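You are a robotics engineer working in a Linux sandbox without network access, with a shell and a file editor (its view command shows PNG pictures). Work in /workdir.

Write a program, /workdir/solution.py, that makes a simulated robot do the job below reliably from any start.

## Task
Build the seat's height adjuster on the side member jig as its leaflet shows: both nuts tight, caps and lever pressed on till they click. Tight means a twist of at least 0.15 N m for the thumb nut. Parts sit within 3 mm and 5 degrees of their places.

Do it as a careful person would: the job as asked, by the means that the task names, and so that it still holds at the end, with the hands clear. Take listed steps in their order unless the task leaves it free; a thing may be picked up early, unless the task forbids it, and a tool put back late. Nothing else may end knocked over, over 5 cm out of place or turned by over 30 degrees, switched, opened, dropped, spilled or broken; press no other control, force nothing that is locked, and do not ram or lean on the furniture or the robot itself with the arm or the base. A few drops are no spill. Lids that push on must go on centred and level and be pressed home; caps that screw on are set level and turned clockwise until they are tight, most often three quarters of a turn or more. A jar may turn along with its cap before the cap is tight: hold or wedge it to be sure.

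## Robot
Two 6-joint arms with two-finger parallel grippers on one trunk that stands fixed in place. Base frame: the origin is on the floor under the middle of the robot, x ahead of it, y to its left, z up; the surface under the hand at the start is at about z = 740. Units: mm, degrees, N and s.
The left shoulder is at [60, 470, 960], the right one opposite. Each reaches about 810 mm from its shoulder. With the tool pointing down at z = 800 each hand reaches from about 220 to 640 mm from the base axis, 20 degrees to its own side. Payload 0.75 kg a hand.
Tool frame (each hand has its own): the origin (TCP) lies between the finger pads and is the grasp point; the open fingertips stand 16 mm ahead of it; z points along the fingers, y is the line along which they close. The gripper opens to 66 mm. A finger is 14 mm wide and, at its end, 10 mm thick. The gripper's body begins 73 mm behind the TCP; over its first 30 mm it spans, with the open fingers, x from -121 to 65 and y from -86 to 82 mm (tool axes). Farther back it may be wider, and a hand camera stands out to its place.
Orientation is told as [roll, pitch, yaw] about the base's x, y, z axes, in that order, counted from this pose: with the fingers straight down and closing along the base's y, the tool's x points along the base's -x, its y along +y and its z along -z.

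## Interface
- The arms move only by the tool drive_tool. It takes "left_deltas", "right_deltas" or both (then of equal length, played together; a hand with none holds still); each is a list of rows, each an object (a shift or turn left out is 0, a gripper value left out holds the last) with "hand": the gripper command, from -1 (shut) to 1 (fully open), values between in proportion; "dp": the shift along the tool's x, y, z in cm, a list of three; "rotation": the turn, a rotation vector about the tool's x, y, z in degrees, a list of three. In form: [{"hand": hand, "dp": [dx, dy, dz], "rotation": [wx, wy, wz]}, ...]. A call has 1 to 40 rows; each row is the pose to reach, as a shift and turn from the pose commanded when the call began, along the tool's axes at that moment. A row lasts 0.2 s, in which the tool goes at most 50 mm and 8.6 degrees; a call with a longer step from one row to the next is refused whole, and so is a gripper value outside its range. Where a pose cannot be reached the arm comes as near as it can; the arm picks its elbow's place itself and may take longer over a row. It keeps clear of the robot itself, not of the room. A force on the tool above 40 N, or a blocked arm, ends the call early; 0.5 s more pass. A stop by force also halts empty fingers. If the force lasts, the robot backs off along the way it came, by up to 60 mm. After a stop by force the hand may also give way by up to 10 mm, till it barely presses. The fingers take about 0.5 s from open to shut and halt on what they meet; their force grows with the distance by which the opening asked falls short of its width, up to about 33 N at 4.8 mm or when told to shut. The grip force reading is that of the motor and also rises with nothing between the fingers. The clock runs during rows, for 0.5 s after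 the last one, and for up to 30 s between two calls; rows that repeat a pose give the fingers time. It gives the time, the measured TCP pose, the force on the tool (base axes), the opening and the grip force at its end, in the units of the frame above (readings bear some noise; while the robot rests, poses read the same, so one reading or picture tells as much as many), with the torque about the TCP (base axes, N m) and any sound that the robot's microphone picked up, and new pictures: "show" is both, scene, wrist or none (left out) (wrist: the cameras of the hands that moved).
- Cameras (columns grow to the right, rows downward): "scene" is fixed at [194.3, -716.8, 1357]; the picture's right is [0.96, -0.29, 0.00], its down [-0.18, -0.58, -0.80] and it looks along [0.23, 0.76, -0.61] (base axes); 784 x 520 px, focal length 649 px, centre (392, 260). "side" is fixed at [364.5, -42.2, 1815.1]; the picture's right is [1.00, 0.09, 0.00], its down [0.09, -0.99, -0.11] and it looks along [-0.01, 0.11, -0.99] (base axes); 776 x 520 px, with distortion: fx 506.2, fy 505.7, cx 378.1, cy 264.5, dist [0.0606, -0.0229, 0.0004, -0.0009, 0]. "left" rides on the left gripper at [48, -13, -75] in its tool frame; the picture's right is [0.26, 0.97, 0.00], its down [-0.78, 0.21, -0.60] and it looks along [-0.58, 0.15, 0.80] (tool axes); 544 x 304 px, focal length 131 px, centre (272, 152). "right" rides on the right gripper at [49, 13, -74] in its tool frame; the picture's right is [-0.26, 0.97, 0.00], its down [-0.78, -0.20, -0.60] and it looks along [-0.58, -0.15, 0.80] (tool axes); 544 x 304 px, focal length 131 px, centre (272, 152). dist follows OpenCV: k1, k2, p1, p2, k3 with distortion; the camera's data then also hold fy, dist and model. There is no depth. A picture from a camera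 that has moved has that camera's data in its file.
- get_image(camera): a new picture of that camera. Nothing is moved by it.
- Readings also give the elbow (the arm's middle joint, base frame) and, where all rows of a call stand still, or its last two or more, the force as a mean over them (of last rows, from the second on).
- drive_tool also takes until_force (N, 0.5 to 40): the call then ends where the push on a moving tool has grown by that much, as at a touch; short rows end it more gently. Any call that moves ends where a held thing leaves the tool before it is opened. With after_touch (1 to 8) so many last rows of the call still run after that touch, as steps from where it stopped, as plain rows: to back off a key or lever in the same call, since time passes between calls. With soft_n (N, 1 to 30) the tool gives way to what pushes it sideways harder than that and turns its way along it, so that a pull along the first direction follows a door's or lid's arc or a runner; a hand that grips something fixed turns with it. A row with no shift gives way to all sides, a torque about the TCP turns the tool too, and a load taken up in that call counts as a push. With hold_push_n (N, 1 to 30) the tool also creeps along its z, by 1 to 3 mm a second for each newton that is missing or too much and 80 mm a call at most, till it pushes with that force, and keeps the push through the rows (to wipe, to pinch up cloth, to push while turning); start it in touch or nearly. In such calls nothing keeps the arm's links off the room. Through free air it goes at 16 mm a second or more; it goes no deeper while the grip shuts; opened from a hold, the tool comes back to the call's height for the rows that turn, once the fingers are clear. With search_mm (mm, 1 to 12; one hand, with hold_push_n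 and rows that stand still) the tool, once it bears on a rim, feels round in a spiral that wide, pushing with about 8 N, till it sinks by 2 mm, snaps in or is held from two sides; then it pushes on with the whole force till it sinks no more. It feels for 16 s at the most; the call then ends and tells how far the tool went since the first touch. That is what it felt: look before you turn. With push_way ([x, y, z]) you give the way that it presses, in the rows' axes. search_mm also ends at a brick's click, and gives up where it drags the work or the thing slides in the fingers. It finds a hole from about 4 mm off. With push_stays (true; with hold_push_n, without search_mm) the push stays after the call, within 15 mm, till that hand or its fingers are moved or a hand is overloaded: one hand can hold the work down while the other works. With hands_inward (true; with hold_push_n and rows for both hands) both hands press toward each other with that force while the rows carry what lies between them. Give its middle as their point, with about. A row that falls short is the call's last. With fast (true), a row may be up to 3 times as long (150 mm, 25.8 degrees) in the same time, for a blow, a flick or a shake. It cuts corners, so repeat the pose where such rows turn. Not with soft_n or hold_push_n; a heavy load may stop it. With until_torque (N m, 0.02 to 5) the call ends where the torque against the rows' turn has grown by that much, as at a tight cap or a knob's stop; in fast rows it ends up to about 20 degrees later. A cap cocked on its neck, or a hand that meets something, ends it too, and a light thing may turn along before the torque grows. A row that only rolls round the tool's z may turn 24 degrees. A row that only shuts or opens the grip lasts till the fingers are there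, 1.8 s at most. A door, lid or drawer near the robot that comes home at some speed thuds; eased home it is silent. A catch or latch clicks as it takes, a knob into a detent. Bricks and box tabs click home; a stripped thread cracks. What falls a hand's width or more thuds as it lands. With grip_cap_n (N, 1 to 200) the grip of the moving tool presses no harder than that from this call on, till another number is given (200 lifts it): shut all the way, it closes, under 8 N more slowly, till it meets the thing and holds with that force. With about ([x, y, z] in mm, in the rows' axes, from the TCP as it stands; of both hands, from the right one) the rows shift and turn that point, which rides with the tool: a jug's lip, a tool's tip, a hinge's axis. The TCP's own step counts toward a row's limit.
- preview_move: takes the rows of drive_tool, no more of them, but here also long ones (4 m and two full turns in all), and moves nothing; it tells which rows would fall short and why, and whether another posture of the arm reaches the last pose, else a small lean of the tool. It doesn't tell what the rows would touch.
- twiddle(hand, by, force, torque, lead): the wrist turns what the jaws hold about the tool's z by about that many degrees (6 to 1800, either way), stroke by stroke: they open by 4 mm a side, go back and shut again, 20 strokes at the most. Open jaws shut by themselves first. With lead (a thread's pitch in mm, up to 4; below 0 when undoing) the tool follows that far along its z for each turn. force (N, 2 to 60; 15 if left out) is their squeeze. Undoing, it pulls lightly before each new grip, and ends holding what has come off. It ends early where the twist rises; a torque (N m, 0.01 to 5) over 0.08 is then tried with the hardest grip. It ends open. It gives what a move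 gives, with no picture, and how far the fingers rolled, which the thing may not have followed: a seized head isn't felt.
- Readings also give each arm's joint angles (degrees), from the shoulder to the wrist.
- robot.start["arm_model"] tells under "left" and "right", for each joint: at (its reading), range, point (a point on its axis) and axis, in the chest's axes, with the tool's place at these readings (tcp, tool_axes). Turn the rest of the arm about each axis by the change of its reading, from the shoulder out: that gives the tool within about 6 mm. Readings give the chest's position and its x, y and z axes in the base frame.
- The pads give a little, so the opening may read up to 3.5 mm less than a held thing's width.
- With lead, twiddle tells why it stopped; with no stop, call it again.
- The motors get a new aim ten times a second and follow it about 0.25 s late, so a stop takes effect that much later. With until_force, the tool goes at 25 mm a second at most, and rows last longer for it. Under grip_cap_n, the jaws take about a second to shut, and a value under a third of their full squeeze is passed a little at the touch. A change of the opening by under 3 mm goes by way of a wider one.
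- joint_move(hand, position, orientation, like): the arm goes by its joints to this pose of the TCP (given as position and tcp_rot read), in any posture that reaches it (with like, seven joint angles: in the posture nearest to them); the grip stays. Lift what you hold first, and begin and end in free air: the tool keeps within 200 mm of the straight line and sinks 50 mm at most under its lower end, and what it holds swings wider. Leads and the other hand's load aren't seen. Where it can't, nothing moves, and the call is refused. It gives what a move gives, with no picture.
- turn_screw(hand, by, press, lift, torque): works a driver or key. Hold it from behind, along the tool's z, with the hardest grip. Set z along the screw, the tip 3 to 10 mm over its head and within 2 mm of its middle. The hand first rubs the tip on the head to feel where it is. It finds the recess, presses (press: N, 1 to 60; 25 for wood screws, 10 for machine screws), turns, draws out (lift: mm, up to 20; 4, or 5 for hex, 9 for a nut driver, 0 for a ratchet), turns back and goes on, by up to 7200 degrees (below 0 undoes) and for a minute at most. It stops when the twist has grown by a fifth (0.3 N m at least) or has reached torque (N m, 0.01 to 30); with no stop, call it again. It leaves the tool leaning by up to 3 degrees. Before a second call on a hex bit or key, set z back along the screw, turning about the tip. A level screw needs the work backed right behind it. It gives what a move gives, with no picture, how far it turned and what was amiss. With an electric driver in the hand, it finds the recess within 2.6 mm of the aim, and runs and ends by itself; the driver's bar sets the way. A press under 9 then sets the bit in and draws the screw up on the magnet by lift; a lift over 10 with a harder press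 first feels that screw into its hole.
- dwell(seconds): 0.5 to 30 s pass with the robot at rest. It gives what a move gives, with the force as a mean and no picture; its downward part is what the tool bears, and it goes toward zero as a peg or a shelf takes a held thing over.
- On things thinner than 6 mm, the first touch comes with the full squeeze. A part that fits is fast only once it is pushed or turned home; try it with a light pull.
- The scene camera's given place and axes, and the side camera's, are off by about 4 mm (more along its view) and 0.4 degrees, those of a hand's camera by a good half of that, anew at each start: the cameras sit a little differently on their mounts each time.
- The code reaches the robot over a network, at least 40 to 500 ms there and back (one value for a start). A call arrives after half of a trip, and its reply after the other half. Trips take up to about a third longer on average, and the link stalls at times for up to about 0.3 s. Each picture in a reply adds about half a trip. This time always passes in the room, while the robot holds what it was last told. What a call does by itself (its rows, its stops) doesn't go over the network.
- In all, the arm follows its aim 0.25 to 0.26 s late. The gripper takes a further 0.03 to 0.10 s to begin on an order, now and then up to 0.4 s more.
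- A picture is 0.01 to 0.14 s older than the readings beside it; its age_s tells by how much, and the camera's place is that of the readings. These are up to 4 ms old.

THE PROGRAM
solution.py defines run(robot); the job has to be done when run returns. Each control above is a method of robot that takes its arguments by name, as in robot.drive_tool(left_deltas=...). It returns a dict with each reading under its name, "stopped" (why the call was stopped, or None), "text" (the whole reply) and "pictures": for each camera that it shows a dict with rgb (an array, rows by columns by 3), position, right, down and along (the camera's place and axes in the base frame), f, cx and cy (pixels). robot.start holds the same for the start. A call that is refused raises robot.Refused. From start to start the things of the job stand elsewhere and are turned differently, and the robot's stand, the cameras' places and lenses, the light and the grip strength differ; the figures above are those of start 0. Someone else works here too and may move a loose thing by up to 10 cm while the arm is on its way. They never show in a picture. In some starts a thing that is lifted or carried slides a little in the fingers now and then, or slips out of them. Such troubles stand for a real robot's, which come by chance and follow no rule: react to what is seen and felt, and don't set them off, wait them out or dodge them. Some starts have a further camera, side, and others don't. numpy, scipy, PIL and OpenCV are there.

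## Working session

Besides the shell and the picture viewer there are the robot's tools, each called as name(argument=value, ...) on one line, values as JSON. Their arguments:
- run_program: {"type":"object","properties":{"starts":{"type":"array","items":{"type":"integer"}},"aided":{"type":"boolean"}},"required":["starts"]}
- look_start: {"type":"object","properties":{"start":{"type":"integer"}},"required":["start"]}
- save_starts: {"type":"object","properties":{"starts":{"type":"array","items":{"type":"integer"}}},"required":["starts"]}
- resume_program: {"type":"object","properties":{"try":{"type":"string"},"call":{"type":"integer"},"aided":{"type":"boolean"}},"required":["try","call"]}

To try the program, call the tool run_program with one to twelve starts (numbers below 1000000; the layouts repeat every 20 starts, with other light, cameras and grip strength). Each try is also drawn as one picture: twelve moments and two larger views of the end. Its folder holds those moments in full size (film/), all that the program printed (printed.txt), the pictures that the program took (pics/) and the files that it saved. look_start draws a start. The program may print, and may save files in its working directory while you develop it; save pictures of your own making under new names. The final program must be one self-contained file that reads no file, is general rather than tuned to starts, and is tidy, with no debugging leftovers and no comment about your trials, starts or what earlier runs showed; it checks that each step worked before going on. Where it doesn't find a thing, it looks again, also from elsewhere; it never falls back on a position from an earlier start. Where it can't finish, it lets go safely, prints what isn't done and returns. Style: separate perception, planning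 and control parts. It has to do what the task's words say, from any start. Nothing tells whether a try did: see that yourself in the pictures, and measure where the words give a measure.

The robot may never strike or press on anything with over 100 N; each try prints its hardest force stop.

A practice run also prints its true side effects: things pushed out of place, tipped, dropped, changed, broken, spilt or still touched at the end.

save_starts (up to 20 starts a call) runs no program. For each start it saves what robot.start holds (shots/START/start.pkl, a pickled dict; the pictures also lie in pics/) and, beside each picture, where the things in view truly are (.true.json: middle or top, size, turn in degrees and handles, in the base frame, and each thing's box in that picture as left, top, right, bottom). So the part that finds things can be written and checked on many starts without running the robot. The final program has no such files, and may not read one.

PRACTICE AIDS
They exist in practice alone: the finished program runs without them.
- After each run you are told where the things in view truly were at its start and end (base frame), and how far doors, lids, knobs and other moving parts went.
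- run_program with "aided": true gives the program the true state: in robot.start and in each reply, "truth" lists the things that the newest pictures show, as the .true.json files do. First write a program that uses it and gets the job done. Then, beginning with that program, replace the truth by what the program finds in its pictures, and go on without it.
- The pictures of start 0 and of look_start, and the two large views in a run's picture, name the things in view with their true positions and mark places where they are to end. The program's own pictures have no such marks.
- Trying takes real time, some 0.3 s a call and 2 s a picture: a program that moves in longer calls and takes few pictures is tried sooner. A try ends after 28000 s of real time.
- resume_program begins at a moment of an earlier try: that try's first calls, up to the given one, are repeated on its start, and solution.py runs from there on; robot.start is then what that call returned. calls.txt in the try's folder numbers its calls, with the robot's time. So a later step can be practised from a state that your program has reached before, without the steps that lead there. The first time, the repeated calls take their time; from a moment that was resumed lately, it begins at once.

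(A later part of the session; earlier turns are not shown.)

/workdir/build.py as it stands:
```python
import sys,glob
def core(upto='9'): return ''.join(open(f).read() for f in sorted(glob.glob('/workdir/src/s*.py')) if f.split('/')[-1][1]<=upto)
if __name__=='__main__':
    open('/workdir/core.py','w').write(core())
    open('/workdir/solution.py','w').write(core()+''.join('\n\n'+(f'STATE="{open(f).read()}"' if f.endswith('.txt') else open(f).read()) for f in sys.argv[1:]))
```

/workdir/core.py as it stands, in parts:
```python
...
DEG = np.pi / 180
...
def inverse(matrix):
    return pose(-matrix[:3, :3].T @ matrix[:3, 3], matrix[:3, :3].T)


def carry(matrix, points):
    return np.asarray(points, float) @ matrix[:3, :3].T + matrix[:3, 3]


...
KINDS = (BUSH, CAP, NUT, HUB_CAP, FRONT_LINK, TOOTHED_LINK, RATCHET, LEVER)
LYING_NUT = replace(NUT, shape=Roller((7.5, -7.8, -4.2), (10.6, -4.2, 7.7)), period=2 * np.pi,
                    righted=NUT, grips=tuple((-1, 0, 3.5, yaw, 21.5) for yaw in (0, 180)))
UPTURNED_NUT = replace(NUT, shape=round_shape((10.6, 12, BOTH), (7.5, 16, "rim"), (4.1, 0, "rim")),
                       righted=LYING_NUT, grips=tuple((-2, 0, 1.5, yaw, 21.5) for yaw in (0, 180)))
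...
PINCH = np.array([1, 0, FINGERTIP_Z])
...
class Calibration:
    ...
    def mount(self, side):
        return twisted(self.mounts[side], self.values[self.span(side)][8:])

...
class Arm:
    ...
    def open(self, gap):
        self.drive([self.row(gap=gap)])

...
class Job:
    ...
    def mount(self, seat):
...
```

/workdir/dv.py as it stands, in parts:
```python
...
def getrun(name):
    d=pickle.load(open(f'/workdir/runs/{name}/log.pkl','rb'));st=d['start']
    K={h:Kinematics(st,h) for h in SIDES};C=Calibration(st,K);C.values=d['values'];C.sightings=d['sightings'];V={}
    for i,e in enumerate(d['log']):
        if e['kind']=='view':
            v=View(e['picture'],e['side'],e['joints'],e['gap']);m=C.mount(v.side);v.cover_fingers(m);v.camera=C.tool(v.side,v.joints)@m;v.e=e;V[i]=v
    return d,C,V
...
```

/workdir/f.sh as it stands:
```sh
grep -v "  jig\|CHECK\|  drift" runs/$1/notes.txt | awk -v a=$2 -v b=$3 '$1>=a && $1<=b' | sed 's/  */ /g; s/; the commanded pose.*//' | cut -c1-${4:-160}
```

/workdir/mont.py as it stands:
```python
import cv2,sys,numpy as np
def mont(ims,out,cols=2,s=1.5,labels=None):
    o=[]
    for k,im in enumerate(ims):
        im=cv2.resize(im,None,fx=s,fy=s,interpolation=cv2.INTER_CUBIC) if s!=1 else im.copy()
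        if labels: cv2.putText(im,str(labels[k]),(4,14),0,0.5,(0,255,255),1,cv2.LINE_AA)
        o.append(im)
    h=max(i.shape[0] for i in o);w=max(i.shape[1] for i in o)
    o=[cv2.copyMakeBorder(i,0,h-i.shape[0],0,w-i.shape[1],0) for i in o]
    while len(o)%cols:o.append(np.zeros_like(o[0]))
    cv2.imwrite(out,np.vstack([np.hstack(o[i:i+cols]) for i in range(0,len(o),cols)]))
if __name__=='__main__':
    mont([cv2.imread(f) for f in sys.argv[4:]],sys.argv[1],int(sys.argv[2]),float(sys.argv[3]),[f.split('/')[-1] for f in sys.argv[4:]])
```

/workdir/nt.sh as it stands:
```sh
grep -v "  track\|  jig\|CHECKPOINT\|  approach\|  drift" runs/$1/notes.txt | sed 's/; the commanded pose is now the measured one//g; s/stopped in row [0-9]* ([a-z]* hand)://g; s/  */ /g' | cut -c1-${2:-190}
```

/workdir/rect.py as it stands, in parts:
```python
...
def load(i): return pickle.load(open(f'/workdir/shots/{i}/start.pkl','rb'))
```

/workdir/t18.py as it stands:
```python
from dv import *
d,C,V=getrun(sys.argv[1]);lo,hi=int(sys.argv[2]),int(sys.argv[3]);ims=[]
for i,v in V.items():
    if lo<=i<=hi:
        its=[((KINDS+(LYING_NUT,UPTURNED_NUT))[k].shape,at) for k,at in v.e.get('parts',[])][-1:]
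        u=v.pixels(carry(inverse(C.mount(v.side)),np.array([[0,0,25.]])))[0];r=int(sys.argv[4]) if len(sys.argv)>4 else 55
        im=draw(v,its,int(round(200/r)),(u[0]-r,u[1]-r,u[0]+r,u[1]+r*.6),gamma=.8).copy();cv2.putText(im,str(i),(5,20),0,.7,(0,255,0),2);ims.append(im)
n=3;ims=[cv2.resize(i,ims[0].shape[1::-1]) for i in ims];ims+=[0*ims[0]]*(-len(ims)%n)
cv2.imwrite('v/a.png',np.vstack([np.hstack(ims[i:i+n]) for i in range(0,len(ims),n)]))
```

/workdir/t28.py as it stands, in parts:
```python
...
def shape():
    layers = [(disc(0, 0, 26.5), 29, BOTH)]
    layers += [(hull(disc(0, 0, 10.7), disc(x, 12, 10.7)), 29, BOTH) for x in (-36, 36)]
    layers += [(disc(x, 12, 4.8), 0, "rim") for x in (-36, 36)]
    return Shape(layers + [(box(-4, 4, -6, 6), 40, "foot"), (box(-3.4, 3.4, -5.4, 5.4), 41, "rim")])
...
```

run_program(starts=[0,313,305,317])

```text
start 0: the program ran to its end; ended at 409 s after 201 calls; force stops 0; side effects: none; picture: runs/031_start0/film.png
truly, at the start (base frame, mm): pivot bush middle [364.0, 300.0, 745.0], turned 172.0 degrees; pivot bush middle [306.0, 288.0, 745.0], turned -123.0 degrees; front link middle [505.0, 277.0, 755.0], turned -79.0 degrees; toothed link middle [537.0, 100.0, 755.0], turned -79.0 degrees; ratchet unit middle [524.0, -85.0, 760.0], turned -94.0 degrees; retaining cap middle [277.0, 397.0, 747.0], turned 39.0 degrees; retaining cap middle [333.0, 370.0, 747.0], turned -93.0 degrees; retaining cap middle [380.0, 247.0, 747.0], turned 2.0 degrees; retaining cap middle [255.0, 311.0, 747.0], turned -93.0 degrees; thumb nut middle [398.0, -147.0, 748.0], turned -121.0 degrees; thumb nut middle [354.0, -314.0, 748.0], turned 51.0 degrees; height lever middle [569.0, -170.0, 748.0], turned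 -13.0 degrees; hub cap middle [317.0, -188.0, 747.0], turned -75.0 degrees; link pad middle [523.0, 182.0, 746.0], turned -79.0 degrees; height adjuster leaflet middle [725.0, 135.0, 873.0], turned -90.0 degrees
truly, at the end (base frame, mm): pivot bush middle [364.0, 300.0, 745.0], turned 172.0 degrees; pivot bush middle [306.0, 288.0, 745.0], turned -123.0 degrees; front link middle [505.0, 277.0, 755.0], turned -79.0 degrees; toothed link middle [537.0, 100.0, 755.0], turned -79.0 degrees; ratchet unit middle [524.0, -85.0, 760.0], turned -94.0 degrees; retaining cap middle [277.0, 397.0, 747.0], turned 39.0 degrees; retaining cap middle [333.0, 370.0, 747.0], turned -93.0 degrees; retaining cap middle [380.0, 247.0, 747.0], turned 2.0 degrees; retaining cap middle [255.0, 311.0, 747.0], turned -93.0 degrees; thumb nut middle [306.0, -99.0, 753.0], turned 65.0 degrees; thumb nut middle [401.0, 17.0, 774.0], turned 158.0 degrees; height lever middle [569.0, -170.0, 748.0], turned -13.0 degrees; hub cap middle [317.0, -188.0, 747.0], turned -75.0 degrees; knurled nut middle [545.0, -420.0, 748.0], turned 90.0 degrees; gear middle [380.0, -680.0, 754.0], turned 90.0 degrees; gearbox cover middle [549.0, -510.0, 748.0], turned -90.0 degrees
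The height adjuster is built.

start 313: the program ran to its end; ended at 366 s after 215 calls; force stops 0; side effects: none; picture: runs/031_start313/film.png
truly, at the start (base frame, mm): pivot bush middle [314.0, 354.0, 745.0], turned -126.0 degrees; pivot bush middle [430.0, 306.0, 745.0], turned -75.0 degrees; front link middle [559.0, 309.0, 755.0], turned -96.0 degrees; toothed link middle [540.0, 131.0, 755.0], turned -96.0 degrees; ratchet unit middle [542.0, -28.0, 760.0], turned -109.0 degrees; retaining cap middle [356.0, 263.0, 747.0], turned -170.0 degrees; retaining cap middle [290.0, 267.0, 747.0], turned -116.0 degrees; retaining cap middle [407.0, 354.0, 747.0], turned 11.0 degrees; retaining cap middle [257.0, 147.0, 747.0], turned 116.0 degrees; thumb nut middle [564.0, -173.0, 748.0], turned -100.0 degrees; thumb nut middle [445.0, -270.0, 748.0], turned -132.0 degrees; height lever middle [477.0, -124.0, 748.0], turned 0.0 degrees; hub cap middle [352.0, -248.0, 747.0], turned -20.0 degrees; link pad middle [549.0, 213.0, 746.0], turned -96.0 degrees
truly, at the end (base frame, mm): pivot bush middle [314.0, 354.0, 745.0], turned -126.0 degrees; pivot bush middle [430.0, 306.0, 745.0], turned -75.0 degrees; front link middle [559.0, 309.0, 755.0], turned -96.0 degrees; toothed link middle [540.0, 131.0, 755.0], turned -96.0 degrees; ratchet unit middle [542.0, -28.0, 760.0], turned -109.0 degrees; retaining cap middle [356.0, 263.0, 747.0], turned -170.0 degrees; retaining cap middle [290.0, 267.0, 747.0], turned -116.0 degrees; retaining cap middle [407.0, 354.0, 747.0], turned 11.0 degrees; retaining cap middle [257.0, 147.0, 747.0], turned 116.0 degrees; thumb nut middle [442.0, -171.0, 748.0], turned 89.0 degrees; thumb nut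 middle [487.0, -276.0, 748.0], turned -110.0 degrees; height lever middle [478.0, -124.0, 748.0], turned -1.0 degrees; hub cap middle [352.0, -248.0, 747.0], turned -20.0 degrees; gear middle [380.0, -680.0, 754.0], turned 90.0 degrees; knurled nut middle [545.0, -420.0, 748.0], turned 90.0 degrees; gearbox cover middle [549.0, -510.0, 748.0], turned -90.0 degrees
The height adjuster is built.

start 305: the program ran to its end; ended at 441 s after 199 calls; force stops 0; side effects: none; picture: runs/031_start305/film.png
truly, at the start (base frame, mm): pivot bush middle [378.0, 396.0, 745.0], turned 61.0 degrees; pivot bush middle [452.0, 272.0, 745.0], turned 166.0 degrees; front link middle [555.0, 260.0, 755.0], turned -95.0 degrees; toothed link middle [537.0, 81.0, 755.0], turned -95.0 degrees; ratchet unit middle [539.0, -110.0, 760.0], turned -40.0 degrees; retaining cap middle [453.0, 321.0, 747.0], turned -50.0 degrees; retaining cap middle [284.0, 322.0, 747.0], turned -119.0 degrees; retaining cap middle [343.0, 326.0, 747.0], turned -172.0 degrees; retaining cap middle [578.0, 388.0, 747.0], turned 31.0 degrees; thumb nut middle [546.0, -220.0, 748.0], turned 19.0 degrees; thumb nut middle [249.0, -18.0, 748.0], turned 154.0 degrees; height lever middle [425.0, -218.0, 748.0], turned -82.0 degrees; hub cap middle [302.0, -122.0, 747.0], turned -103.0 degrees; link pad middle [546.0, 163.0, 746.0], turned -95.0 degrees; height adjuster leaflet middle [739.0, 60.0, 873.0], turned -93.0 degrees; knurled nut middle [545.0, -420.0, 748.0], turned 90.0 degrees
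truly, at the end (base frame, mm): pivot bush middle [378.0, 396.0, 745.0], turned 61.0 degrees; pivot bush middle [452.0, 272.0, 745.0], turned 166.0 degrees; front link middle [555.0, 260.0, 755.0], turned -95.0 degrees; toothed link middle [537.0, 81.0, 755.0], turned -95.0 degrees; ratchet unit middle [539.0, -110.0, 760.0], turned -40.0 degrees; retaining cap middle [453.0, 321.0, 747.0], turned -50.0 degrees; retaining cap middle [284.0, 322.0, 747.0], turned -119.0 degrees; retaining cap middle [343.0, 326.0, 747.0], turned -172.0 degrees; retaining cap middle [578.0, 388.0, 747.0], turned 31.0 degrees; thumb nut middle [438.0, -172.0, 748.0], turned 124.0 degrees; thumb nut middle [334.0, -193.0, 748.0], turned -70.0 degrees; height lever middle [422.0, -218.0, 748.0], turned -79.0 degrees; hub cap middle [302.0, -122.0, 747.0], turned -103.0 degrees; knurled nut middle [545.0, -420.0, 748.0], turned 90.0 degrees; gearbox cover middle [549.0, -510.0, 748.0], turned -90.0 degrees; gear middle [380.0, -680.0, 754.0], turned 90.0 degrees
The height adjuster is built.

start 317: the program ran to its end; ended at 183 s after 106 calls; force stops 0; side effects: none; picture: runs/031_start317/film.png
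truly, at the start (base frame, mm): pivot bush middle [289.0, 163.0, 745.0], turned 85.0 degrees; pivot bush middle [293.0, 115.0, 745.0], turned 91.0 degrees; front link middle [558.0, 79.0, 755.0], turned -88.0 degrees; toothed link middle [563.0, -100.0, 755.0], turned -88.0 degrees; ratchet unit middle [563.0, -257.0, 760.0], turned -106.0 degrees; retaining cap middle [387.0, 143.0, 747.0], turned 87.0 degrees; retaining cap middle [407.0, 74.0, 747.0], turned 39.0 degrees; retaining cap middle [462.0, 91.0, 747.0], turned 42.0 degrees; retaining cap middle [580.0, 192.0, 747.0], turned -82.0 degrees; thumb nut middle [263.0, -71.0, 748.0], turned -159.0 degrees; thumb nut middle [453.0, -511.0, 748.0], turned -69.0 degrees; height lever middle [499.0, -416.0, 748.0], turned -43.0 degrees; hub cap middle [288.0, -340.0, 747.0], turned -61.0 degrees; link pad middle [561.0, -18.0, 746.0], turned -88.0 degrees
truly, at the end (base frame, mm): pivot bush middle [289.0, 163.0, 745.0], turned 85.0 degrees; pivot bush middle [293.0, 115.0, 745.0], turned 91.0 degrees; front link middle [558.0, 79.0, 755.0], turned -88.0 degrees; toothed link middle [563.0, -100.0, 755.0], turned -88.0 degrees; ratchet unit middle [563.0, -257.0, 760.0], turned -106.0 degrees; retaining cap middle [387.0, 143.0, 747.0], turned 87.0 degrees; retaining cap middle [407.0, 74.0, 747.0], turned 39.0 degrees; retaining cap middle [462.0, 91.0, 747.0], turned 42.0 degrees; retaining cap middle [580.0, 192.0, 747.0], turned -82.0 degrees; thumb nut middle [308.0, 48.0, 748.0], turned -161.0 degrees; thumb nut middle [453.0, -511.0, 748.0], turned -69.0 degrees; height lever middle [499.0, -416.0, 748.0], turned -43.0 degrees; hub cap middle [288.0, -340.0, 747.0], turned -61.0 degrees; knurled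 nut middle [545.0, -620.0, 748.0], turned 90.0 degrees; orange work shirt middle [517.0, 680.0, 742.0]; gearbox cover middle [549.0, -710.0, 748.0], turned -90.0 degrees
The height adjuster is built.
```

```bash
cd /workdir; for s in 0 313 305 317; do echo == $s; sh nt.sh 031_start$s 150; done
```

```text
== 0
40 TOPPLE 9.72 True
47 route [ 392. -144. 27.] [ 434. -114. 32.] [ 275. -165. 33.]
58 PART up [ 287.73 -162.26 739.95] -0.0 0.0
58 LEG right 0.64 0.0 False None
60 postures 0.72 0.72 0.77
60 TROUBLE the thumb nut does not lie as it seemed to
62 PART lying [ 285.01 -162.56 739.83] 1.01 0.77
62 LEG right 11.25 31.0 True [ 325. -120. 740.]
64 postures 0.69 0.7 0.76
70 route [ 284. -164. 31.] [ 316. -111. 40.] [ 322. -105. 45.] [ 328. -100. 45.] [ 355. -100. 38.] [ 328. -125. 38.]
76 PART up [ 326.28 -118.42 740. ] 0.0 0.0
76 LEG right 0.51 0.0 False None
84 route [ 324. -118. 27.] [ 325. -120. 27.]
85 TROUBLE the right arm was stopped: the held thing left the tool
90 PART up [301.52 -98.88 740.03] 0.0 0.0
90 LEG right 0.73 3.0 False None
92 postures 0.71 0.73 0.58
102 route [ 301. -101. 42.] [ 301. -100. 42.]
108 RESCUED 229.7
108 TOPPLE 9.49 True
117 route [ 350. -313. 26.] [ 463. -200. 32.] [ 397. -145. 33.]
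126 PART up [ 402.52 -151.01 739.97] -0.0 0.0
126 LEG right 0.51 0.0 False None
128 postures 0.72 0.69 0.82
128 TROUBLE the thumb nut does not lie as it seemed to
130 PART lying [ 401.57 -152.87 739.89] -58.15 0.82
130 LEG right 10.16 31.0 True [ 400. -165. 740.]
132 postures 0.69 0.72 0.98
138 route [ 401. -151. 28.] [ 420. -164. 32.] [ 401. -171. 32.]
145 PART up [ 400.92 -162.8 740. ] 0.0 0.0
145 LEG right 0.51 0.0 False None
153 route [ 399. -161. 28.] [ 401. -163. 28.]
159 RESCUED 331.0
159 ONJIG 1.27 [395.36 14.2 765.91]
167 route [ 400. -164. 28.] [ 398. -103. 35.] [398. -92. 43.] [397. -47. 63.] [395. 5. 63.] [395. 13. 57.]
184 postures 0.99 0.78 0.9
184 PART up [396.72 16.36 765.95] -0.0 0.99
184 LEG left 1.55 6.0 False None
192 route [397. 15. 50.] [397. 16. 50.]
198 RESCUED 404.4
198 wall 422.46 t 404.4
== 313
44 TOPPLE 10.1 True
62 route [ 566. -171. 26.] [412. -87. 41.] [424. -77. 47.] [443. -81. 47.] [ 467. -157. 34.] [ 466. -167. 34.]
71 PART up [ 457.54 -164.73 739.99] -0.0 0.0
71 LEG right 0.5 0.0 False None
73 postures 0.67 0.67 0.92
73 TROUBLE the thumb nut does not lie as it seemed to
75 PART lying [ 457.64 -164.26 740.01] 166.12 0.92
75 LEG right 11.84 31.0 True [ 445. -165. 740.]
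81 postures 0.77 0.72 0.91
97 route [ 459. -163. 28.] [ 425. -182. 31.] [ 441. -160. 31.]
107 PART up [ 444.04 -166.38 740. ] 0.0 0.0
107 LEG right 0.5 0.0 False None
117 route [ 449. -164. 29.] [ 446. -165. 29.]
123 RESCUED 249.5
123 TOPPLE 9.55 True
134 route [ 447. -263. 26.] [ 508. -238. 34.] [ 472. -249. 35.]
146 PART up [ 483.31 -254.68 739.95] 0.0 0.0
146 LEG right 0.5 0.0 False None
148 postures 0.79 0.79 0.9
148 TROUBLE the thumb nut does not lie as it seemed to
150 PART lying [ 482.45 -254.62 740.04] -55.42 0.9
150 LEG right 11.45 31.0 True [ 490. -270. 740.]
152 postures 0.61 0.7 0.97
160 route [ 481. -255. 28.] [ 508. -267. 32.] [ 491. -276. 32.]
170 PART up [ 489.05 -271.07 740. ] 0.0 0.0
170 LEG right 0.5 0.0 False None
178 route [ 487. -271. 27.] [ 489. -272. 27.]
184 RESCUED 362.5
184 ONJIG inf [332.62 107.33 749.95]
184 wall 381.54 t 362.5
== 305
42 TOPPLE 12.64 True
54 route [241. -16. 27.] [271. -82. 57.] [ 350. -136. 29.] [ 319. -163. 33.] [ 306. -194. 33.]
68 PART up [ 320.25 -191.45 739.96] -0.0 0.0
68 LEG right 0.5 0.0 False None
70 postures 0.72 0.71 0.82
70 TROUBLE the thumb nut does not lie as it seemed to
72 PART lying [ 318.54 -191.98 740.13] -15.94 0.82
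72 LEG right 9.82 31.0 True [ 325. -195. 740.]
74 postures 0.64 0.71 0.86
80 route [ 318. -191. 28.] [ 359. -179. 32.] [ 328. -201. 32.]
86 PART up [ 324.72 -194.05 740. ] 0.0 0.0
86 LEG right 0.5 0.0 False None
94 route [ 322. -191. 28.] [ 325. -194. 28.]
100 RESCUED 261.7
100 TOPPLE 9.9 True
110 route [ 536. -224. 27.] [ 492. -235. 33.] [ 473. -251. 34.]
122 PART up [ 481.95 -258.63 739.9 ] 0.0 0.0
122 LEG right 0.51 0.0 False None
124 postures 0.69 0.7 0.86
124 TROUBLE the thumb nut does not lie as it seemed to
126 PART lying [ 478.28 -258.7 740.05] -59.48 0.86
126 LEG right 10.0 31.0 True [ 490. -270. 740.]
128 postures 0.73 0.82 0.91
142 route [ 480. -257. 28.] [ 502. -272. 32.] [ 492. -276. 32.]
149 PART up [ 489.12 -269.23 740. ] 0.0 0.0
149 LEG right 0.51 0.0 False None
159 route [ 486. -267. 27.] [ 488. -270. 27.]
165 RESCUED 410.8
165 ONJIG 3.6 [392.46 49.76 766.06]
177 route [ 490. -269. 29.] [439. -98. 35.] [436. -86. 43.] [420. -34. 64.] [409. -0. 64.] [400. 29. 62.] [395. 42. 70.] [393. 50. 70.]
178 GAVE UP the right arm was stopped: the held thing left the tool
178 wall 406.16 t 435.0
== 317
41 TOPPLE 25.33 False
48 route [266. -73. 37.] [281. -35. 55.] [304. 25. 40.] [312. 45. 25.]
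57 PART up [309.69 44.9 739.97] 0.0 0.0
57 LEG left 0.5 0.0 False None
65 route [309. 45. 26.] [310. 45. 26.]
71 RESCUED 151.1
71 TOPPLE inf False
95 GAVE UP the left hand did not get to its place
95 wall 203.42 t 176.8
```

```bash
cd /workdir; sh f.sh 031_start0 76 108; python3 t18.py 031_start0 76 108 70
```

```text
76 PART up [ 326.28 -118.42 740. ] 0.0 0.0
76 LEG right 0.51 0.0 False None
78 track 77 thumb nut True 0.96 0.78 [-1.09 1.63 -0.21] [-0. -0.01 0. ] z -0.21 gap 66.0
80 track 79 thumb nut True 1.0 0.79 [-0.58 0.13 -0.82] [ 0. -0. 0.] z -1.03 gap 35.9
82 approach 0 [ 0.52 -0.2 0.2 ] 0.56
84 track 83 thumb nut True 0.89 0.54 [0.01 0.17 0. ] [-0.19 -0.6 -0. ] z -1.03 gap 21.2
84 route [ 324. -118. 27.] [ 325. -120. 27.]
85 TROUBLE the right arm was stopped: stopped in row 7 (right hand): the held thing left the tool
90 PART up [301.52 -98.88 740.03] 0.0 0.0
90 LEG right 0.73 3.0 False None
92 track 91 thumb nut True 0.7 0.8 [-0.08 -0.41 0.06] [ 0. -0.01 -0. ] z 0.09 gap 65.8
92 postures 0.71 0.73 0.58
94 track 93 thumb nut True 0.69 0.8 [ 0.04 -0.11 -0.74] [0. 0.01 0. ] z -0.65 gap 44.1
96 approach 0 [0.12 0.89 2.03] 0.9
98 approach 1 [ 0.1 -2.23 -1.84] 2.24
100 approach 2 [-0.06 0.88 -0.38] 0.89
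102 track 101 thumb nut True 0.6 0.52 [-0.04 -0.29 0.13] [ 0.23 -0.64 0. ] z -0.52 gap 20.7
102 route [ 301. -101. 42.] [ 301. -100. 42.]
104 track 103 thumb nut True 0.53 0.52 [0.15 0. 0.19] [-0.15 -1.6 -0. ] z 10.25 gap 20.7
108 RESCUED 229.7
108 TOPPLE 9.49 True
```

View /workdir/v/a.png

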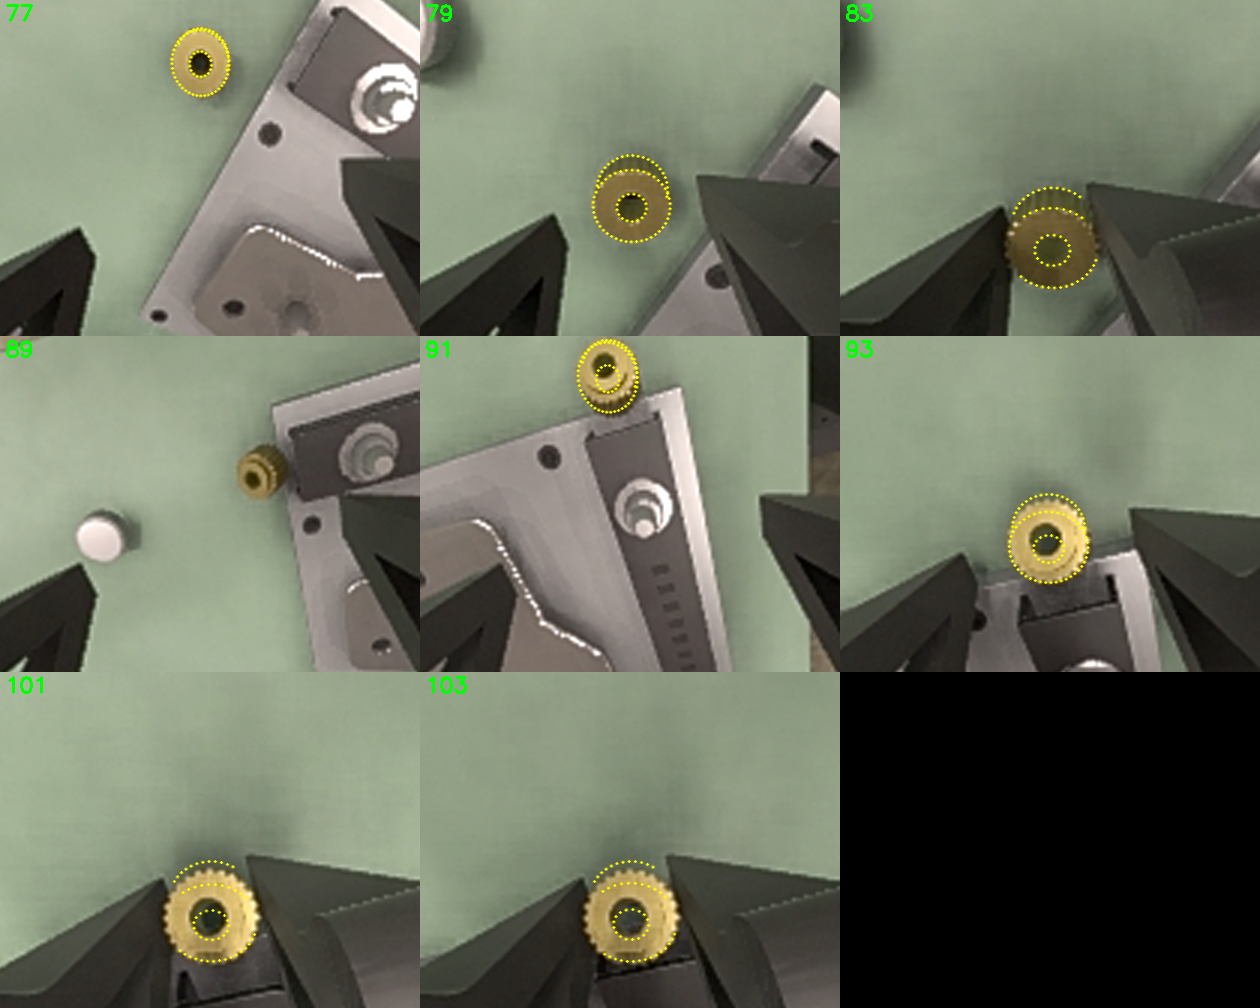

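```bash
cd /workdir; cat t30.py; python3 t30.py 2>&1 | tail -40; cat dv.py
```

```text
from dv import *
import glob,os
for n in sorted(glob.glob('runs/0[12]*')):
    if not os.path.exists(n+'/log.pkl'): continue
    try: d=pickle.load(open(n+'/log.pkl','rb'))
    except Exception: continue
    L=d['log'];prev=None
    for i,e in enumerate(L):
        if e['kind']!='call':continue
        r=e['reply']
        if r.get('stopped') and 'left the tool' in r['stopped']:
            side='left' if 'left_deltas' in e['args'] else 'right'
            if r[side+'_finger_gap']<prev[side+'_finger_gap']-3:
                rows=e['args'][side+'_deltas'];k=int(r['stopped'].split('row ')[1].split()[0]);T=read_pose(prev,side)
                P=np.array([T[:3,:3]@np.array(x['dp'])*10 for x in rows])
                print(n[5:],i+1,side,'gap',prev[side+'_finger_gap'],'->',r[side+'_finger_gap'],'row',k,'/',len(rows),'from',T[:3,3].round(),'to',read_pose(r,side)[:3,3].round(),'dt %.1f'%(r['t']-prev['t']),r.get('heard'))
                print('     z',P[:k,2].round(),'xy',np.hypot(*P[:k,:2].T).round())
        prev=r
015_start0 28 left gap 20.1 -> 0.2 row 11 / 16 from [253. -36. 765.] to [323.  -4. 865.] dt 3.0 thud, thud
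     z [ 43.  56.  75. 109. 128. 124. 124. 124. 105. 105. 105.] xy [  9.  11.  10.   9.   8.  18.  38.  67. 104. 140. 170.]
021_start16 98 left gap 7.4 -> 0.1 row 8 / 16 from [485.   2. 822.] to [473.   5. 820.] dt 2.8 None
     z [0. 0. 0. 0. 0. 0. 0. 0.] xy [0. 0. 0. 0. 0. 0. 0. 0.]
021_start16 103 left gap 7.2 -> 0.1 row 9 / 38 from [483.  12. 818.] to [489.  16. 818.] dt 3.4 None
     z [0. 0. 0. 0. 0. 0. 0. 0. 0.] xy [0. 0. 0. 0. 0. 0. 0. 0. 0.]
021_start16 142 right gap 17.2 -> 0.0 row 3 / 16 from [400.   7. 806.] to [394.  16. 806.] dt 1.6 None
     z [0. 0. 0.] xy [0. 0. 0.]
023_start205 398 left gap 18.6 -> 0.1 row 11 / 13 from [305.  37. 783.] to [374.  74. 845.] dt 3.5 None
     z [34. 44. 57. 78. 90. 87. 87. 70. 70. 70. 57.] xy [ 10.  10.   9.   8.   8.  18.  42.  73.  98. 112. 111.]
024_start315 256 right gap 20.3 -> 0.3 row 9 / 22 from [ 310. -134.  762.] to [ 320. -125.  850.] dt 2.8 None
     z [ 24.  35.  54.  90. 109.  94.  94.  94.  94.] xy [ 5.  6.  6.  5.  4. 10. 20. 33. 50.]
024_start318 429 right gap 21.8 -> 0.1 row 14 / 14 from [411.   5. 828.] to [407.  11. 836.] dt 3.8 None
     z [0. 0. 0. 0. 0. 0. 0. 0. 0. 0. 0. 0. 0. 0.] xy [0. 0. 0. 0. 0. 0. 0. 0. 0. 0. 0. 0. 0. 0.]
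025_start324 113 right gap 36.2 -> 0.0 row 13 / 26 from [ 572. -108.  767.] to [ 532. -178.  832.] dt 3.5 None
     z [34. 41. 41. 43. 47. 52. 54. 58. 67. 77. 85. 89. 89.] xy [ 6.  7.  7.  6. 19. 33. 40. 46. 56. 69. 79. 84. 90.]
025_start326 281 left gap 20.5 -> 0.0 row 8 / 17 from [306.  -9. 788.] to [336.   4. 814.] dt 2.6 thud, thud
     z [38. 49. 49. 48. 44. 37. 54. 64.] xy [10. 10. 10. 12. 26. 34. 43. 56.]
025_start336 362 right gap 19.7 -> 0.0 row 4 / 21 from [487.   4. 816.] to [490.  -2. 837.] dt 1.9 None
     z [31. 45. 45. 40.] xy [3. 3. 3. 3.]
028_start315 226 right gap 20.0 -> 0.0 row 12 / 12 from [ 335. -196.  761.] to [ 328. -286.  821.] dt 4.3 None
     z [27. 42. 42. 42. 48. 54. 57. 62. 72. 78. 59. 59.] xy [ 7. 10. 10.  9. 27. 47. 57. 66. 81. 90. 92. 92.]
028_start321 261 right gap 19.9 -> 0.3 row 12 / 12 from [ 469. -240.  760.] to [ 417. -313.  820.] dt 4.2 None
     z [32. 45. 45. 45. 51. 56. 59. 65. 75. 80. 58. 58.] xy [ 8.  8.  8.  8. 27. 47. 57. 65. 81. 90. 93. 93.]
029_start310 122 left gap 35.7 -> 0.3 row 12 / 29 from [523.  16. 771.] to [497. -28. 808.] dt 3.6 None
     z [29. 36. 36. 44. 47. 51. 55. 58. 60. 63. 67. 75.] xy [ 3.  3.  3. 11. 19. 29. 40. 47. 52. 56. 63. 74.]
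029_start313 428 right gap 20.9 -> 0.0 row 11 / 25 from [ 561. -177.  760.] to [ 504. -107.  800.] dt 3.2 None
     z [35. 51. 51. 49. 51. 52. 53. 55. 58. 63. 66.] xy [  6.   8.   8.  16.  29.  39.  55.  78. 104. 127. 143.]
029_start315 171 left gap 35.9 -> 0.0 row 13 / 29 from [453. -41. 795.] to [511.  -7. 832.] dt 4.1 None
     z [22. 44. 56. 56. 53. 55. 58. 59. 62. 67. 69. 69. 69.] xy [ 6. 13. 13. 13.  8. 13. 25. 31. 39. 52. 60. 66. 78.]
029_start319 118 left gap 35.9 -> 0.0 row 12 / 30 from [548.  52. 767.] to [524.   8. 801.] dt 3.5 None
     z [33. 40. 40. 49. 57. 61. 63. 64. 67. 70. 73. 76.] xy [ 5.  5.  5. 15. 26. 31. 36. 42. 51. 63. 75. 86.]
029_start321 282 right gap 7.5 -> 0.2 row 6 / 22 from [450.  82. 818.] to [446.  72. 822.] dt 2.6 None
     z [28. 46. 65. 75. 75. 70.] xy [ 4.  3.  3.  3.  3. 14.]
# offline helpers
import build,pickle,sys
open('/workdir/core.py','w').write(build.core())
from core import *
from mont import mont
np.set_printoptions(precision=2,suppress=True,linewidth=200)
def shot(s): return pickle.load(open(f'/workdir/shots/{s}/start.pkl','rb'))
def mkview(rep,h,K): return View(rep['pictures'][h],h,K[h].joints(read_pose(rep,h)),rep[h+'_finger_gap'])
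def draw(v,items=(),s=3,crop=None,cover=False,gamma=1):
    im=(255*(v.rgb[:,:,::-1]/255.)**gamma).astype(np.uint8)
    if cover: im=im.copy(); im[v.covered>0,0]=150
    im=cv2.resize(im,None,fx=s,fy=s,interpolation=cv2.INTER_CUBIC)
    for i,(sh,at,*o) in enumerate(items):
        P=carry(at,sh.points[v.visible(sh,at,*o)])
        for u in v.pixels(P): cv2.circle(im,tuple(np.round(((u+.5)*s-.5)*16).astype(int).tolist()),14,[(0,255,255),(255,0,255),(255,255,0)][i%3],-1,cv2.LINE_AA,4)
    return im if crop is None else im[int(max(0,crop[1])*s):int(crop[3]*s),int(max(0,crop[0])*s):int(crop[2]*s)]
def getrun(name):
    d=pickle.load(open(f'/workdir/runs/{name}/log.pkl','rb'));st=d['start']
    K={h:Kinematics(st,h) for h in SIDES};C=Calibration(st,K);C.values=d['values'];C.sightings=d['sightings'];V={}
    for i,e in enumerate(d['log']):
        if e['kind']=='view':
            v=View(e['picture'],e['side'],e['joints'],e['gap']);m=C.mount(v.side);v.cover_fingers(m);v.camera=C.tool(v.side,v.joints)@m;v.e=e;V[i]=v
    return d,C,V
def around(v,p,r=60,s=4,items=(),gamma=.8):
    u=v.pixels(carry(inverse(v.camera),np.array([p],float)))[0];return draw(v,items,s,(u[0]-r,u[1]-r*.75,u[0]+r,u[1]+r*.75),gamma=gamma)
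def refit(C,V,fingers=True):
    C.sightings=[];K=C.kinematics
    for h in SIDES:
        for v in [v for v in V.values() if v.side==h and v.gap>60][:3]:
            at,cov=C.expect(h);f=v.fit(Fingers(v.gap),at,cov,(8,6,4,3,2,1.5))
            if f.agreement>.85:C.sightings.append((h,None,f.pose,np.linalg.solve(np.eye(6)+f.information@C.wobble(h,f.pose),f.information),f.pull*0))
    fits=[]
    for v in V.values():
        at,cov=C.expect(v.side,v.joints);f=v.fit(JIG,at,C.wobble(v.side,at)*25,(3,2,1.5))
        if f.agreement>.7 and f.seen>60: fits.append((v,f))
    for v,f in fits:
        blur=np.eye(6)+f.information@C.wobble(v.side,f.pose);C.sightings.append((v.side,v.joints,f.pose,np.linalg.solve(blur,f.information),np.linalg.solve(blur,f.pull)))
    for _ in range(4): C.add(v.side,v.joints,Fit(f.pose))
    for v in V.values(): v.camera=C.tool(v.side,v.joints)@C.mount(v.side)
def ortho(v,T,z,x0,x1,y0,y1,res=.2,grid=10):
    x,y=np.meshgrid(np.arange(x0,x1,res),np.arange(y1,y0,-res));u=v.pixels(carry(inverse(v.camera)@T,np.dstack([x,y,0*x+z]))).astype(np.float32)
    im=cv2.remap((255*(v.rgb[:,:,::-1]/255.)**.8).astype(np.uint8),u[...,0],u[...,1],cv2.INTER_CUBIC)
    for a in range(int(np.ceil(x0/grid))*grid,x1,grid):
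        for b in range(int(np.ceil(y0/grid))*grid,y1,grid): cv2.circle(im,(int((a-x0)/res),int((y1-b)/res)),2 if a==0 or b==0 else 1,(0,0,255),-1)
    return im
```

```bash
cd /workdir; cat > t37.py <<'E'
from dv import *
import glob,os
ALL=KINDS+(LYING_NUT,UPTURNED_NUT)
rows=[]
for n in sorted(glob.glob('runs/029*')+glob.glob('runs/025*')+glob.glob('runs/028*')):
    try: d,C,V=getrun(n[5:])
    except Exception as e: continue
    L=d['log'];last=None;out=[]
    for i,v in V.items():
        if not v.e.get('parts'): last=None;continue
        k,at=v.e['parts'][-1];held=C.mount(v.side)@at
        between=[e for e in L[last[0]:i] if e['kind']=='call'] if last else []
        opened=any(any(r.get('hand',-1)>-1 for r in e['args'].get(v.side+'_deltas',[])) for e in between)
        closed=any(any(r.get('hand',0)==-1 for r in e['args'].get(v.side+'_deltas',[])) for e in between)
        if last and last[2] and not opened and last[1]==k:
            h0=last[3];c=np.r_[ALL[k].shape.middle*0,ALL[k].bulk]
            p=carry(inverse(h0),PINCH+(0,0,-4));sh=carry(held,p)-carry(h0,p);rot=np.linalg.norm(np.cross(held[:3,2],h0[:3,2]))/DEG
            rows.append((ALL[k].name,np.linalg.norm(sh),rot))
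            if np.linalg.norm(sh)>1.5 or rot>4: out.append((i,ALL[k].name,sh.round(1),round(rot,1),round(v.gap-last[4],1)))
        last=(i,k,closed and opened==False or (closed and v.gap<60 and not between[-1]['args'].get(v.side+'_deltas',[{}])[0].get('hand',0)>-1),held,v.gap)
    print(n[5:],out)
for k in KINDS:
    r=np.array([x[1:] for x in rows if x[0]==k.name]);print(k.name,len(r),np.percentile(r[:,0],[50,90,100]),np.percentile(r[:,1],[50,90,100]))
E
python3 t37.py 2>&1 | sed 's/array//g; s/  */ /g' | cut -c1-420
```

```text
025_start302 []
025_start314 []
025_start315 []
025_start318 []
025_start321 [(129, 'front link', ([-0.4, -0.3, 1.4]), np.float64(3.8), -0.1)]
025_start324 []
025_start326 []
025_start327 []
025_start331 []
025_start336 [(100, 'toothed link', ([0.4, 0.1, 0.2]), np.float64(5.3), -0.2), (144, 'front link', ([ 0.4, -0.6, 1.5]), np.float64(2.5), 0.0), (342, 'thumb nut', ([1.6, 0.3, 0.6]), np.float64(1.1), 0.0)]
028_start0 []
028_start205 []
028_start302 []
028_start315 []
028_start321 []
028_start324 []
028_start326 []
028_start336 []
029_start305 [(484, 'thumb nut', ([-0.5, -0.2, 0.3]), np.float64(4.0), -0.5)]
029_start308 []
029_start309 []
029_start310 []
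029_start312 []
029_start313 []
029_start315 []
029_start317 []
029_start319 []
029_start321 [(121, 'front link', ([-0.3, -0.3, 2. ]), np.float64(0.6), 0.0)]
029_start331 []
029_start336 []
pivot bush 49 [0.21 0.37 0.59] [0.49 0.91 1.19]
retaining cap 119 [0.24 0.42 1. ] [0.7 1.62 2.15]
thumb nut 152 [0.15 0.3 1.71] [0.48 1.18 4.03]
hub cap 16 [0.34 0.59 1.08] [0.83 1.52 1.73]
front link 25 [0.17 1.14 2.03] [0.61 1.12 3.81]
toothed link 30 [0.28 0.86 1.08] [0.45 1.73 5.29]
ratchet unit 23 [0.23 0.57 0.95] [0.39 0.94 1.44]
height lever 19 [0.32 0.77 0.83] [0.45 0.99 1.41]
```

```bash
cd /workdir; for f in runs/029*/notes.txt runs/028*/notes.txt runs/031*/notes.txt; do grep -B1 "SLID" $f | sed 's/  */ /g' | awk -v f=$f '/track/{k=$4" "$5} /SLID/{print substr(f,6,12),k,$0}' | cut -c1-150; done; echo; grep -c . runs/028_start0/notes.txt; cat x11.py
```

```text
029_start308 pivot bush 63 SLID? 0.9 0.6 0.8 [ 3.91 -0.38 -3.18 -0.72 -6.64 -0.07]
029_start309 front link 127 SLID? 0.84 0.59 0.81 [-0.02 -0.03 -3.95 0.19 -5.61 -0.29]
029_start310 pivot bush 94 SLID? 0.94 0.78 0.82 [-1.15 -0.4 2.59 -0.52 -1.17 -0.04]
029_start315 pivot bush 103 SLID? 0.88 0.68 0.82 [-1.13 -0.67 1.49 -0.19 2.33 0.01]
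029_start315 toothed link 126 SLID? 0.91 0.71 0.78 [ 0.57 4.57 -2.28 -0.91 0.88 1.32]
029_start315 toothed link 150 SLID? 0.77 0.49 0.87 [ 0.86 4.21 -5.87 -3.61 2.77 0.39]
029_start319 height lever 506 SLID? 0.72 0.49 0.8 [-1.36 -0.06 5.45 0.17 7.49 0.18]
029_start319 height lever 521 SLID? 0.8 0.41 0.76 [-0.98 0.07 5.39 0.33 7.65 0.02]
029_start319 height lever 532 SLID? 0.76 0.51 0.74 [ 0.45 -0.54 7.79 0.06 8.43 0.39]
029_start321 height lever 494 SLID? 0.45 0.4 0.72 [ 2.32 -0.52 -2.6 -0.17 -0.85 -0.09]
029_start336 pivot bush 82 SLID? 0.83 0.66 0.77 [-0.57 -0.61 1.52 0.4 -0.54 -0. ]
028_start315 thumb nut 105 SLID? 0.98 0.75 0.94 [-0.75 0.05 -0.87 1.29 4.41 0. ]
028_start321 thumb nut 280 SLID? 0.91 0.75 0.84 [-2.19 0.3 2.59 0.61 4.93 0. ]
028_start324 thumb nut 52 SLID? 0.91 0.75 0.85 [-0.14 -0.04 0.09 -1.57 0.7 0. ]
028_start324 thumb nut 68 SLID? 0.91 0.72 0.81 [ 0.13 -0.13 0.21 -2.33 -1.2 -0.14]
028_start324 thumb nut 84 SLID? 0.96 0.79 0.83 [-2.16 0.49 2.7 -1.79 4.78 -0.04]
028_start324 thumb nut 100 SLID? 0.88 0.7 0.89 [ 0.32 0.21 0.29 1.08 -3.31 0.02]
028_start326 thumb nut 134 SLID? 0.98 0.78 0.91 [ 1.01 -0.39 -2.04 -1.34 -1.41 -0. ]
028_start326 thumb nut 150 SLID? 1.0 0.79 0.82 [ 1.13 -0.35 -4.66 0.07 5.85 0.02]
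028_start326 thumb nut 327 SLID? 0.91 0.74 0.93 [ 0.97 -0.38 -1.94 -1.12 -0.94 -0. ]

23
def run(robot):
    job=make_job(robot);job.surveyor.survey();H=job.handler;S=job.scene
    cap=[200];_grip=Arm.grip
    def grip(self,gap,**o): _grip(self,gap,**(dict(o,grip_cap_n=cap[0]) if gap==0 else o))
    Arm.grip=grip;lost=0
    try:
      for k in range(20):
        cap[0]=(200,10)[k%2];kind=(NUT,NUT,NUT,NUT,CAP)[k%5]
        try:
            opts=[(Planner(S,p).in_place(),p) for p in S.loose_of(kind)]
            if not opts: continue
            leg,part=min(opts,key=lambda o:o[0].cost)
            if np.isinf(leg.cost): continue
            load=H.pick(part,leg);arm=load.arm;h0=load.held.copy();g=arm.gap;t0=job.rig.reply['t']
            away=unit((arm.kinematics.shoulder+(250,0,0)-load.pose[:3,3])*(1,1,0))*90+(0,0,60)
            H.carry_over(load,pose(away)@arm.tool);H.watch(load)
            note('CARRY',k,kind.name,cap[0],g,twist_between(h0,load.held)/(1,1,1,DEG,DEG,DEG))
            leg.rest,leg.spin=leg.origin,leg.picking@inverse(leg.placing);H.put_down(load)
        except Trouble as t:
            arm=job.rig.active;tips=carry(arm.tool,PINCH)
            note('TROUBLE',k,kind.name,cap[0],t,tips,job.rig.reply.get('heard'),job.rig.reply['t']-t0)
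            had=H.load;H.load=None
            try:
                H.free_hand(NUT_SEATS[0])
                if had:
                    before=[p.middle for p in S.loose_of(kind)];job.surveyor.search(kind,tips);note('FOUND',[p.middle for p in S.loose_of(kind)],'origin',had.leg.origin[:3,3])
            except Trouble as t: note('TROUBLE2',t)
    finally: save(job.rig)
```

```bash
cd /workdir; cat runs/029*/notes.txt runs/028*/notes.txt runs/025*/notes.txt | sed 's/  */ /g' | grep "track.*thumb nut" | python3 -c "
import sys,re,numpy as np
R=[]
for l in sys.stdin:
    w=l.split();R.append((float(w[6]),float(w[-3]),float(w[-1])))
R=np.array(R)
for name,m in (('far',R[:,2]>60),('near',(R[:,2]>30)&(R[:,2]<60)),('held',(R[:,2]<30))):
    for nm,mm in (('table',R[:,1]<3),('high',R[:,1]>=3)):
        print(name,nm,(m&mm).sum(),np.percentile(R[m&mm,0],[0,1,3,10,25,50]))
"; sh f.sh 031_start305 165 180; python3 - <<'E'
import pickle
d=pickle.load(open('/workdir/runs/031_start305/log.pkl','rb'));e=[e for e in d['log'] if e['kind']=='call'][-1]
print(e['reply']['stopped'],e['reply']['right_position'],len(e['args']['right_deltas']))
E
```

```text
far table 155 [0.61   0.6654 0.7424 0.9    0.91   0.95  ]
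far high 15 [0.57  0.598 0.654 0.79  0.835 0.93 ]
near table 153 [0.01   0.5604 0.6012 0.8    0.88   0.92  ]
near high 15 [0.69   0.6956 0.7068 0.766  0.84   0.89  ]
held table 146 [0.62   0.6635 0.72   0.765  0.825  0.92  ]
held high 288 [0.48   0.69   0.7161 0.77   0.85   0.91  ]
165 RESCUED 410.8
165 ONJIG 3.6 [392.46 49.76 766.06]
167 track 166 thumb nut True 0.98 0.79 [1.21 0.08 0.04] [ 0. -0.01 -0. ] z 0.04 gap 66.0
169 track 168 thumb nut True 1.0 0.8 [-0.17 0.14 -0.5 ] [ 0. 0.02 -0. ] z -0.45 gap 45.0
171 approach 0 [0.68 0.05 1.23] 0.68
173 approach 1 [-1.41 -0.17 -1.27] 1.42
175 approach 2 [1.05 0. 0.25] 1.05
177 track 176 thumb nut True 1.0 0.5 [-0.69 0.32 -0.19] [-0.06 -0.36 -0. ] z -0.64 gap 20.6
177 route [ 490. -269. 29.] [439. -98. 35.] [436. -86. 43.] [420. -34. 64.] [409. -0. 64.] [400. 29. 62.] [395. 42. 70.] [393. 50. 70.]
178 GAVE UP the right arm was stopped: stopped in row 14 (right hand): the held thing left the tool
178 wall 406.16 t 435.0
stopped in row 14 (right hand): the held thing left the tool; the commanded pose is now the measured one [444.7, -94.9, 792.7] 29
```

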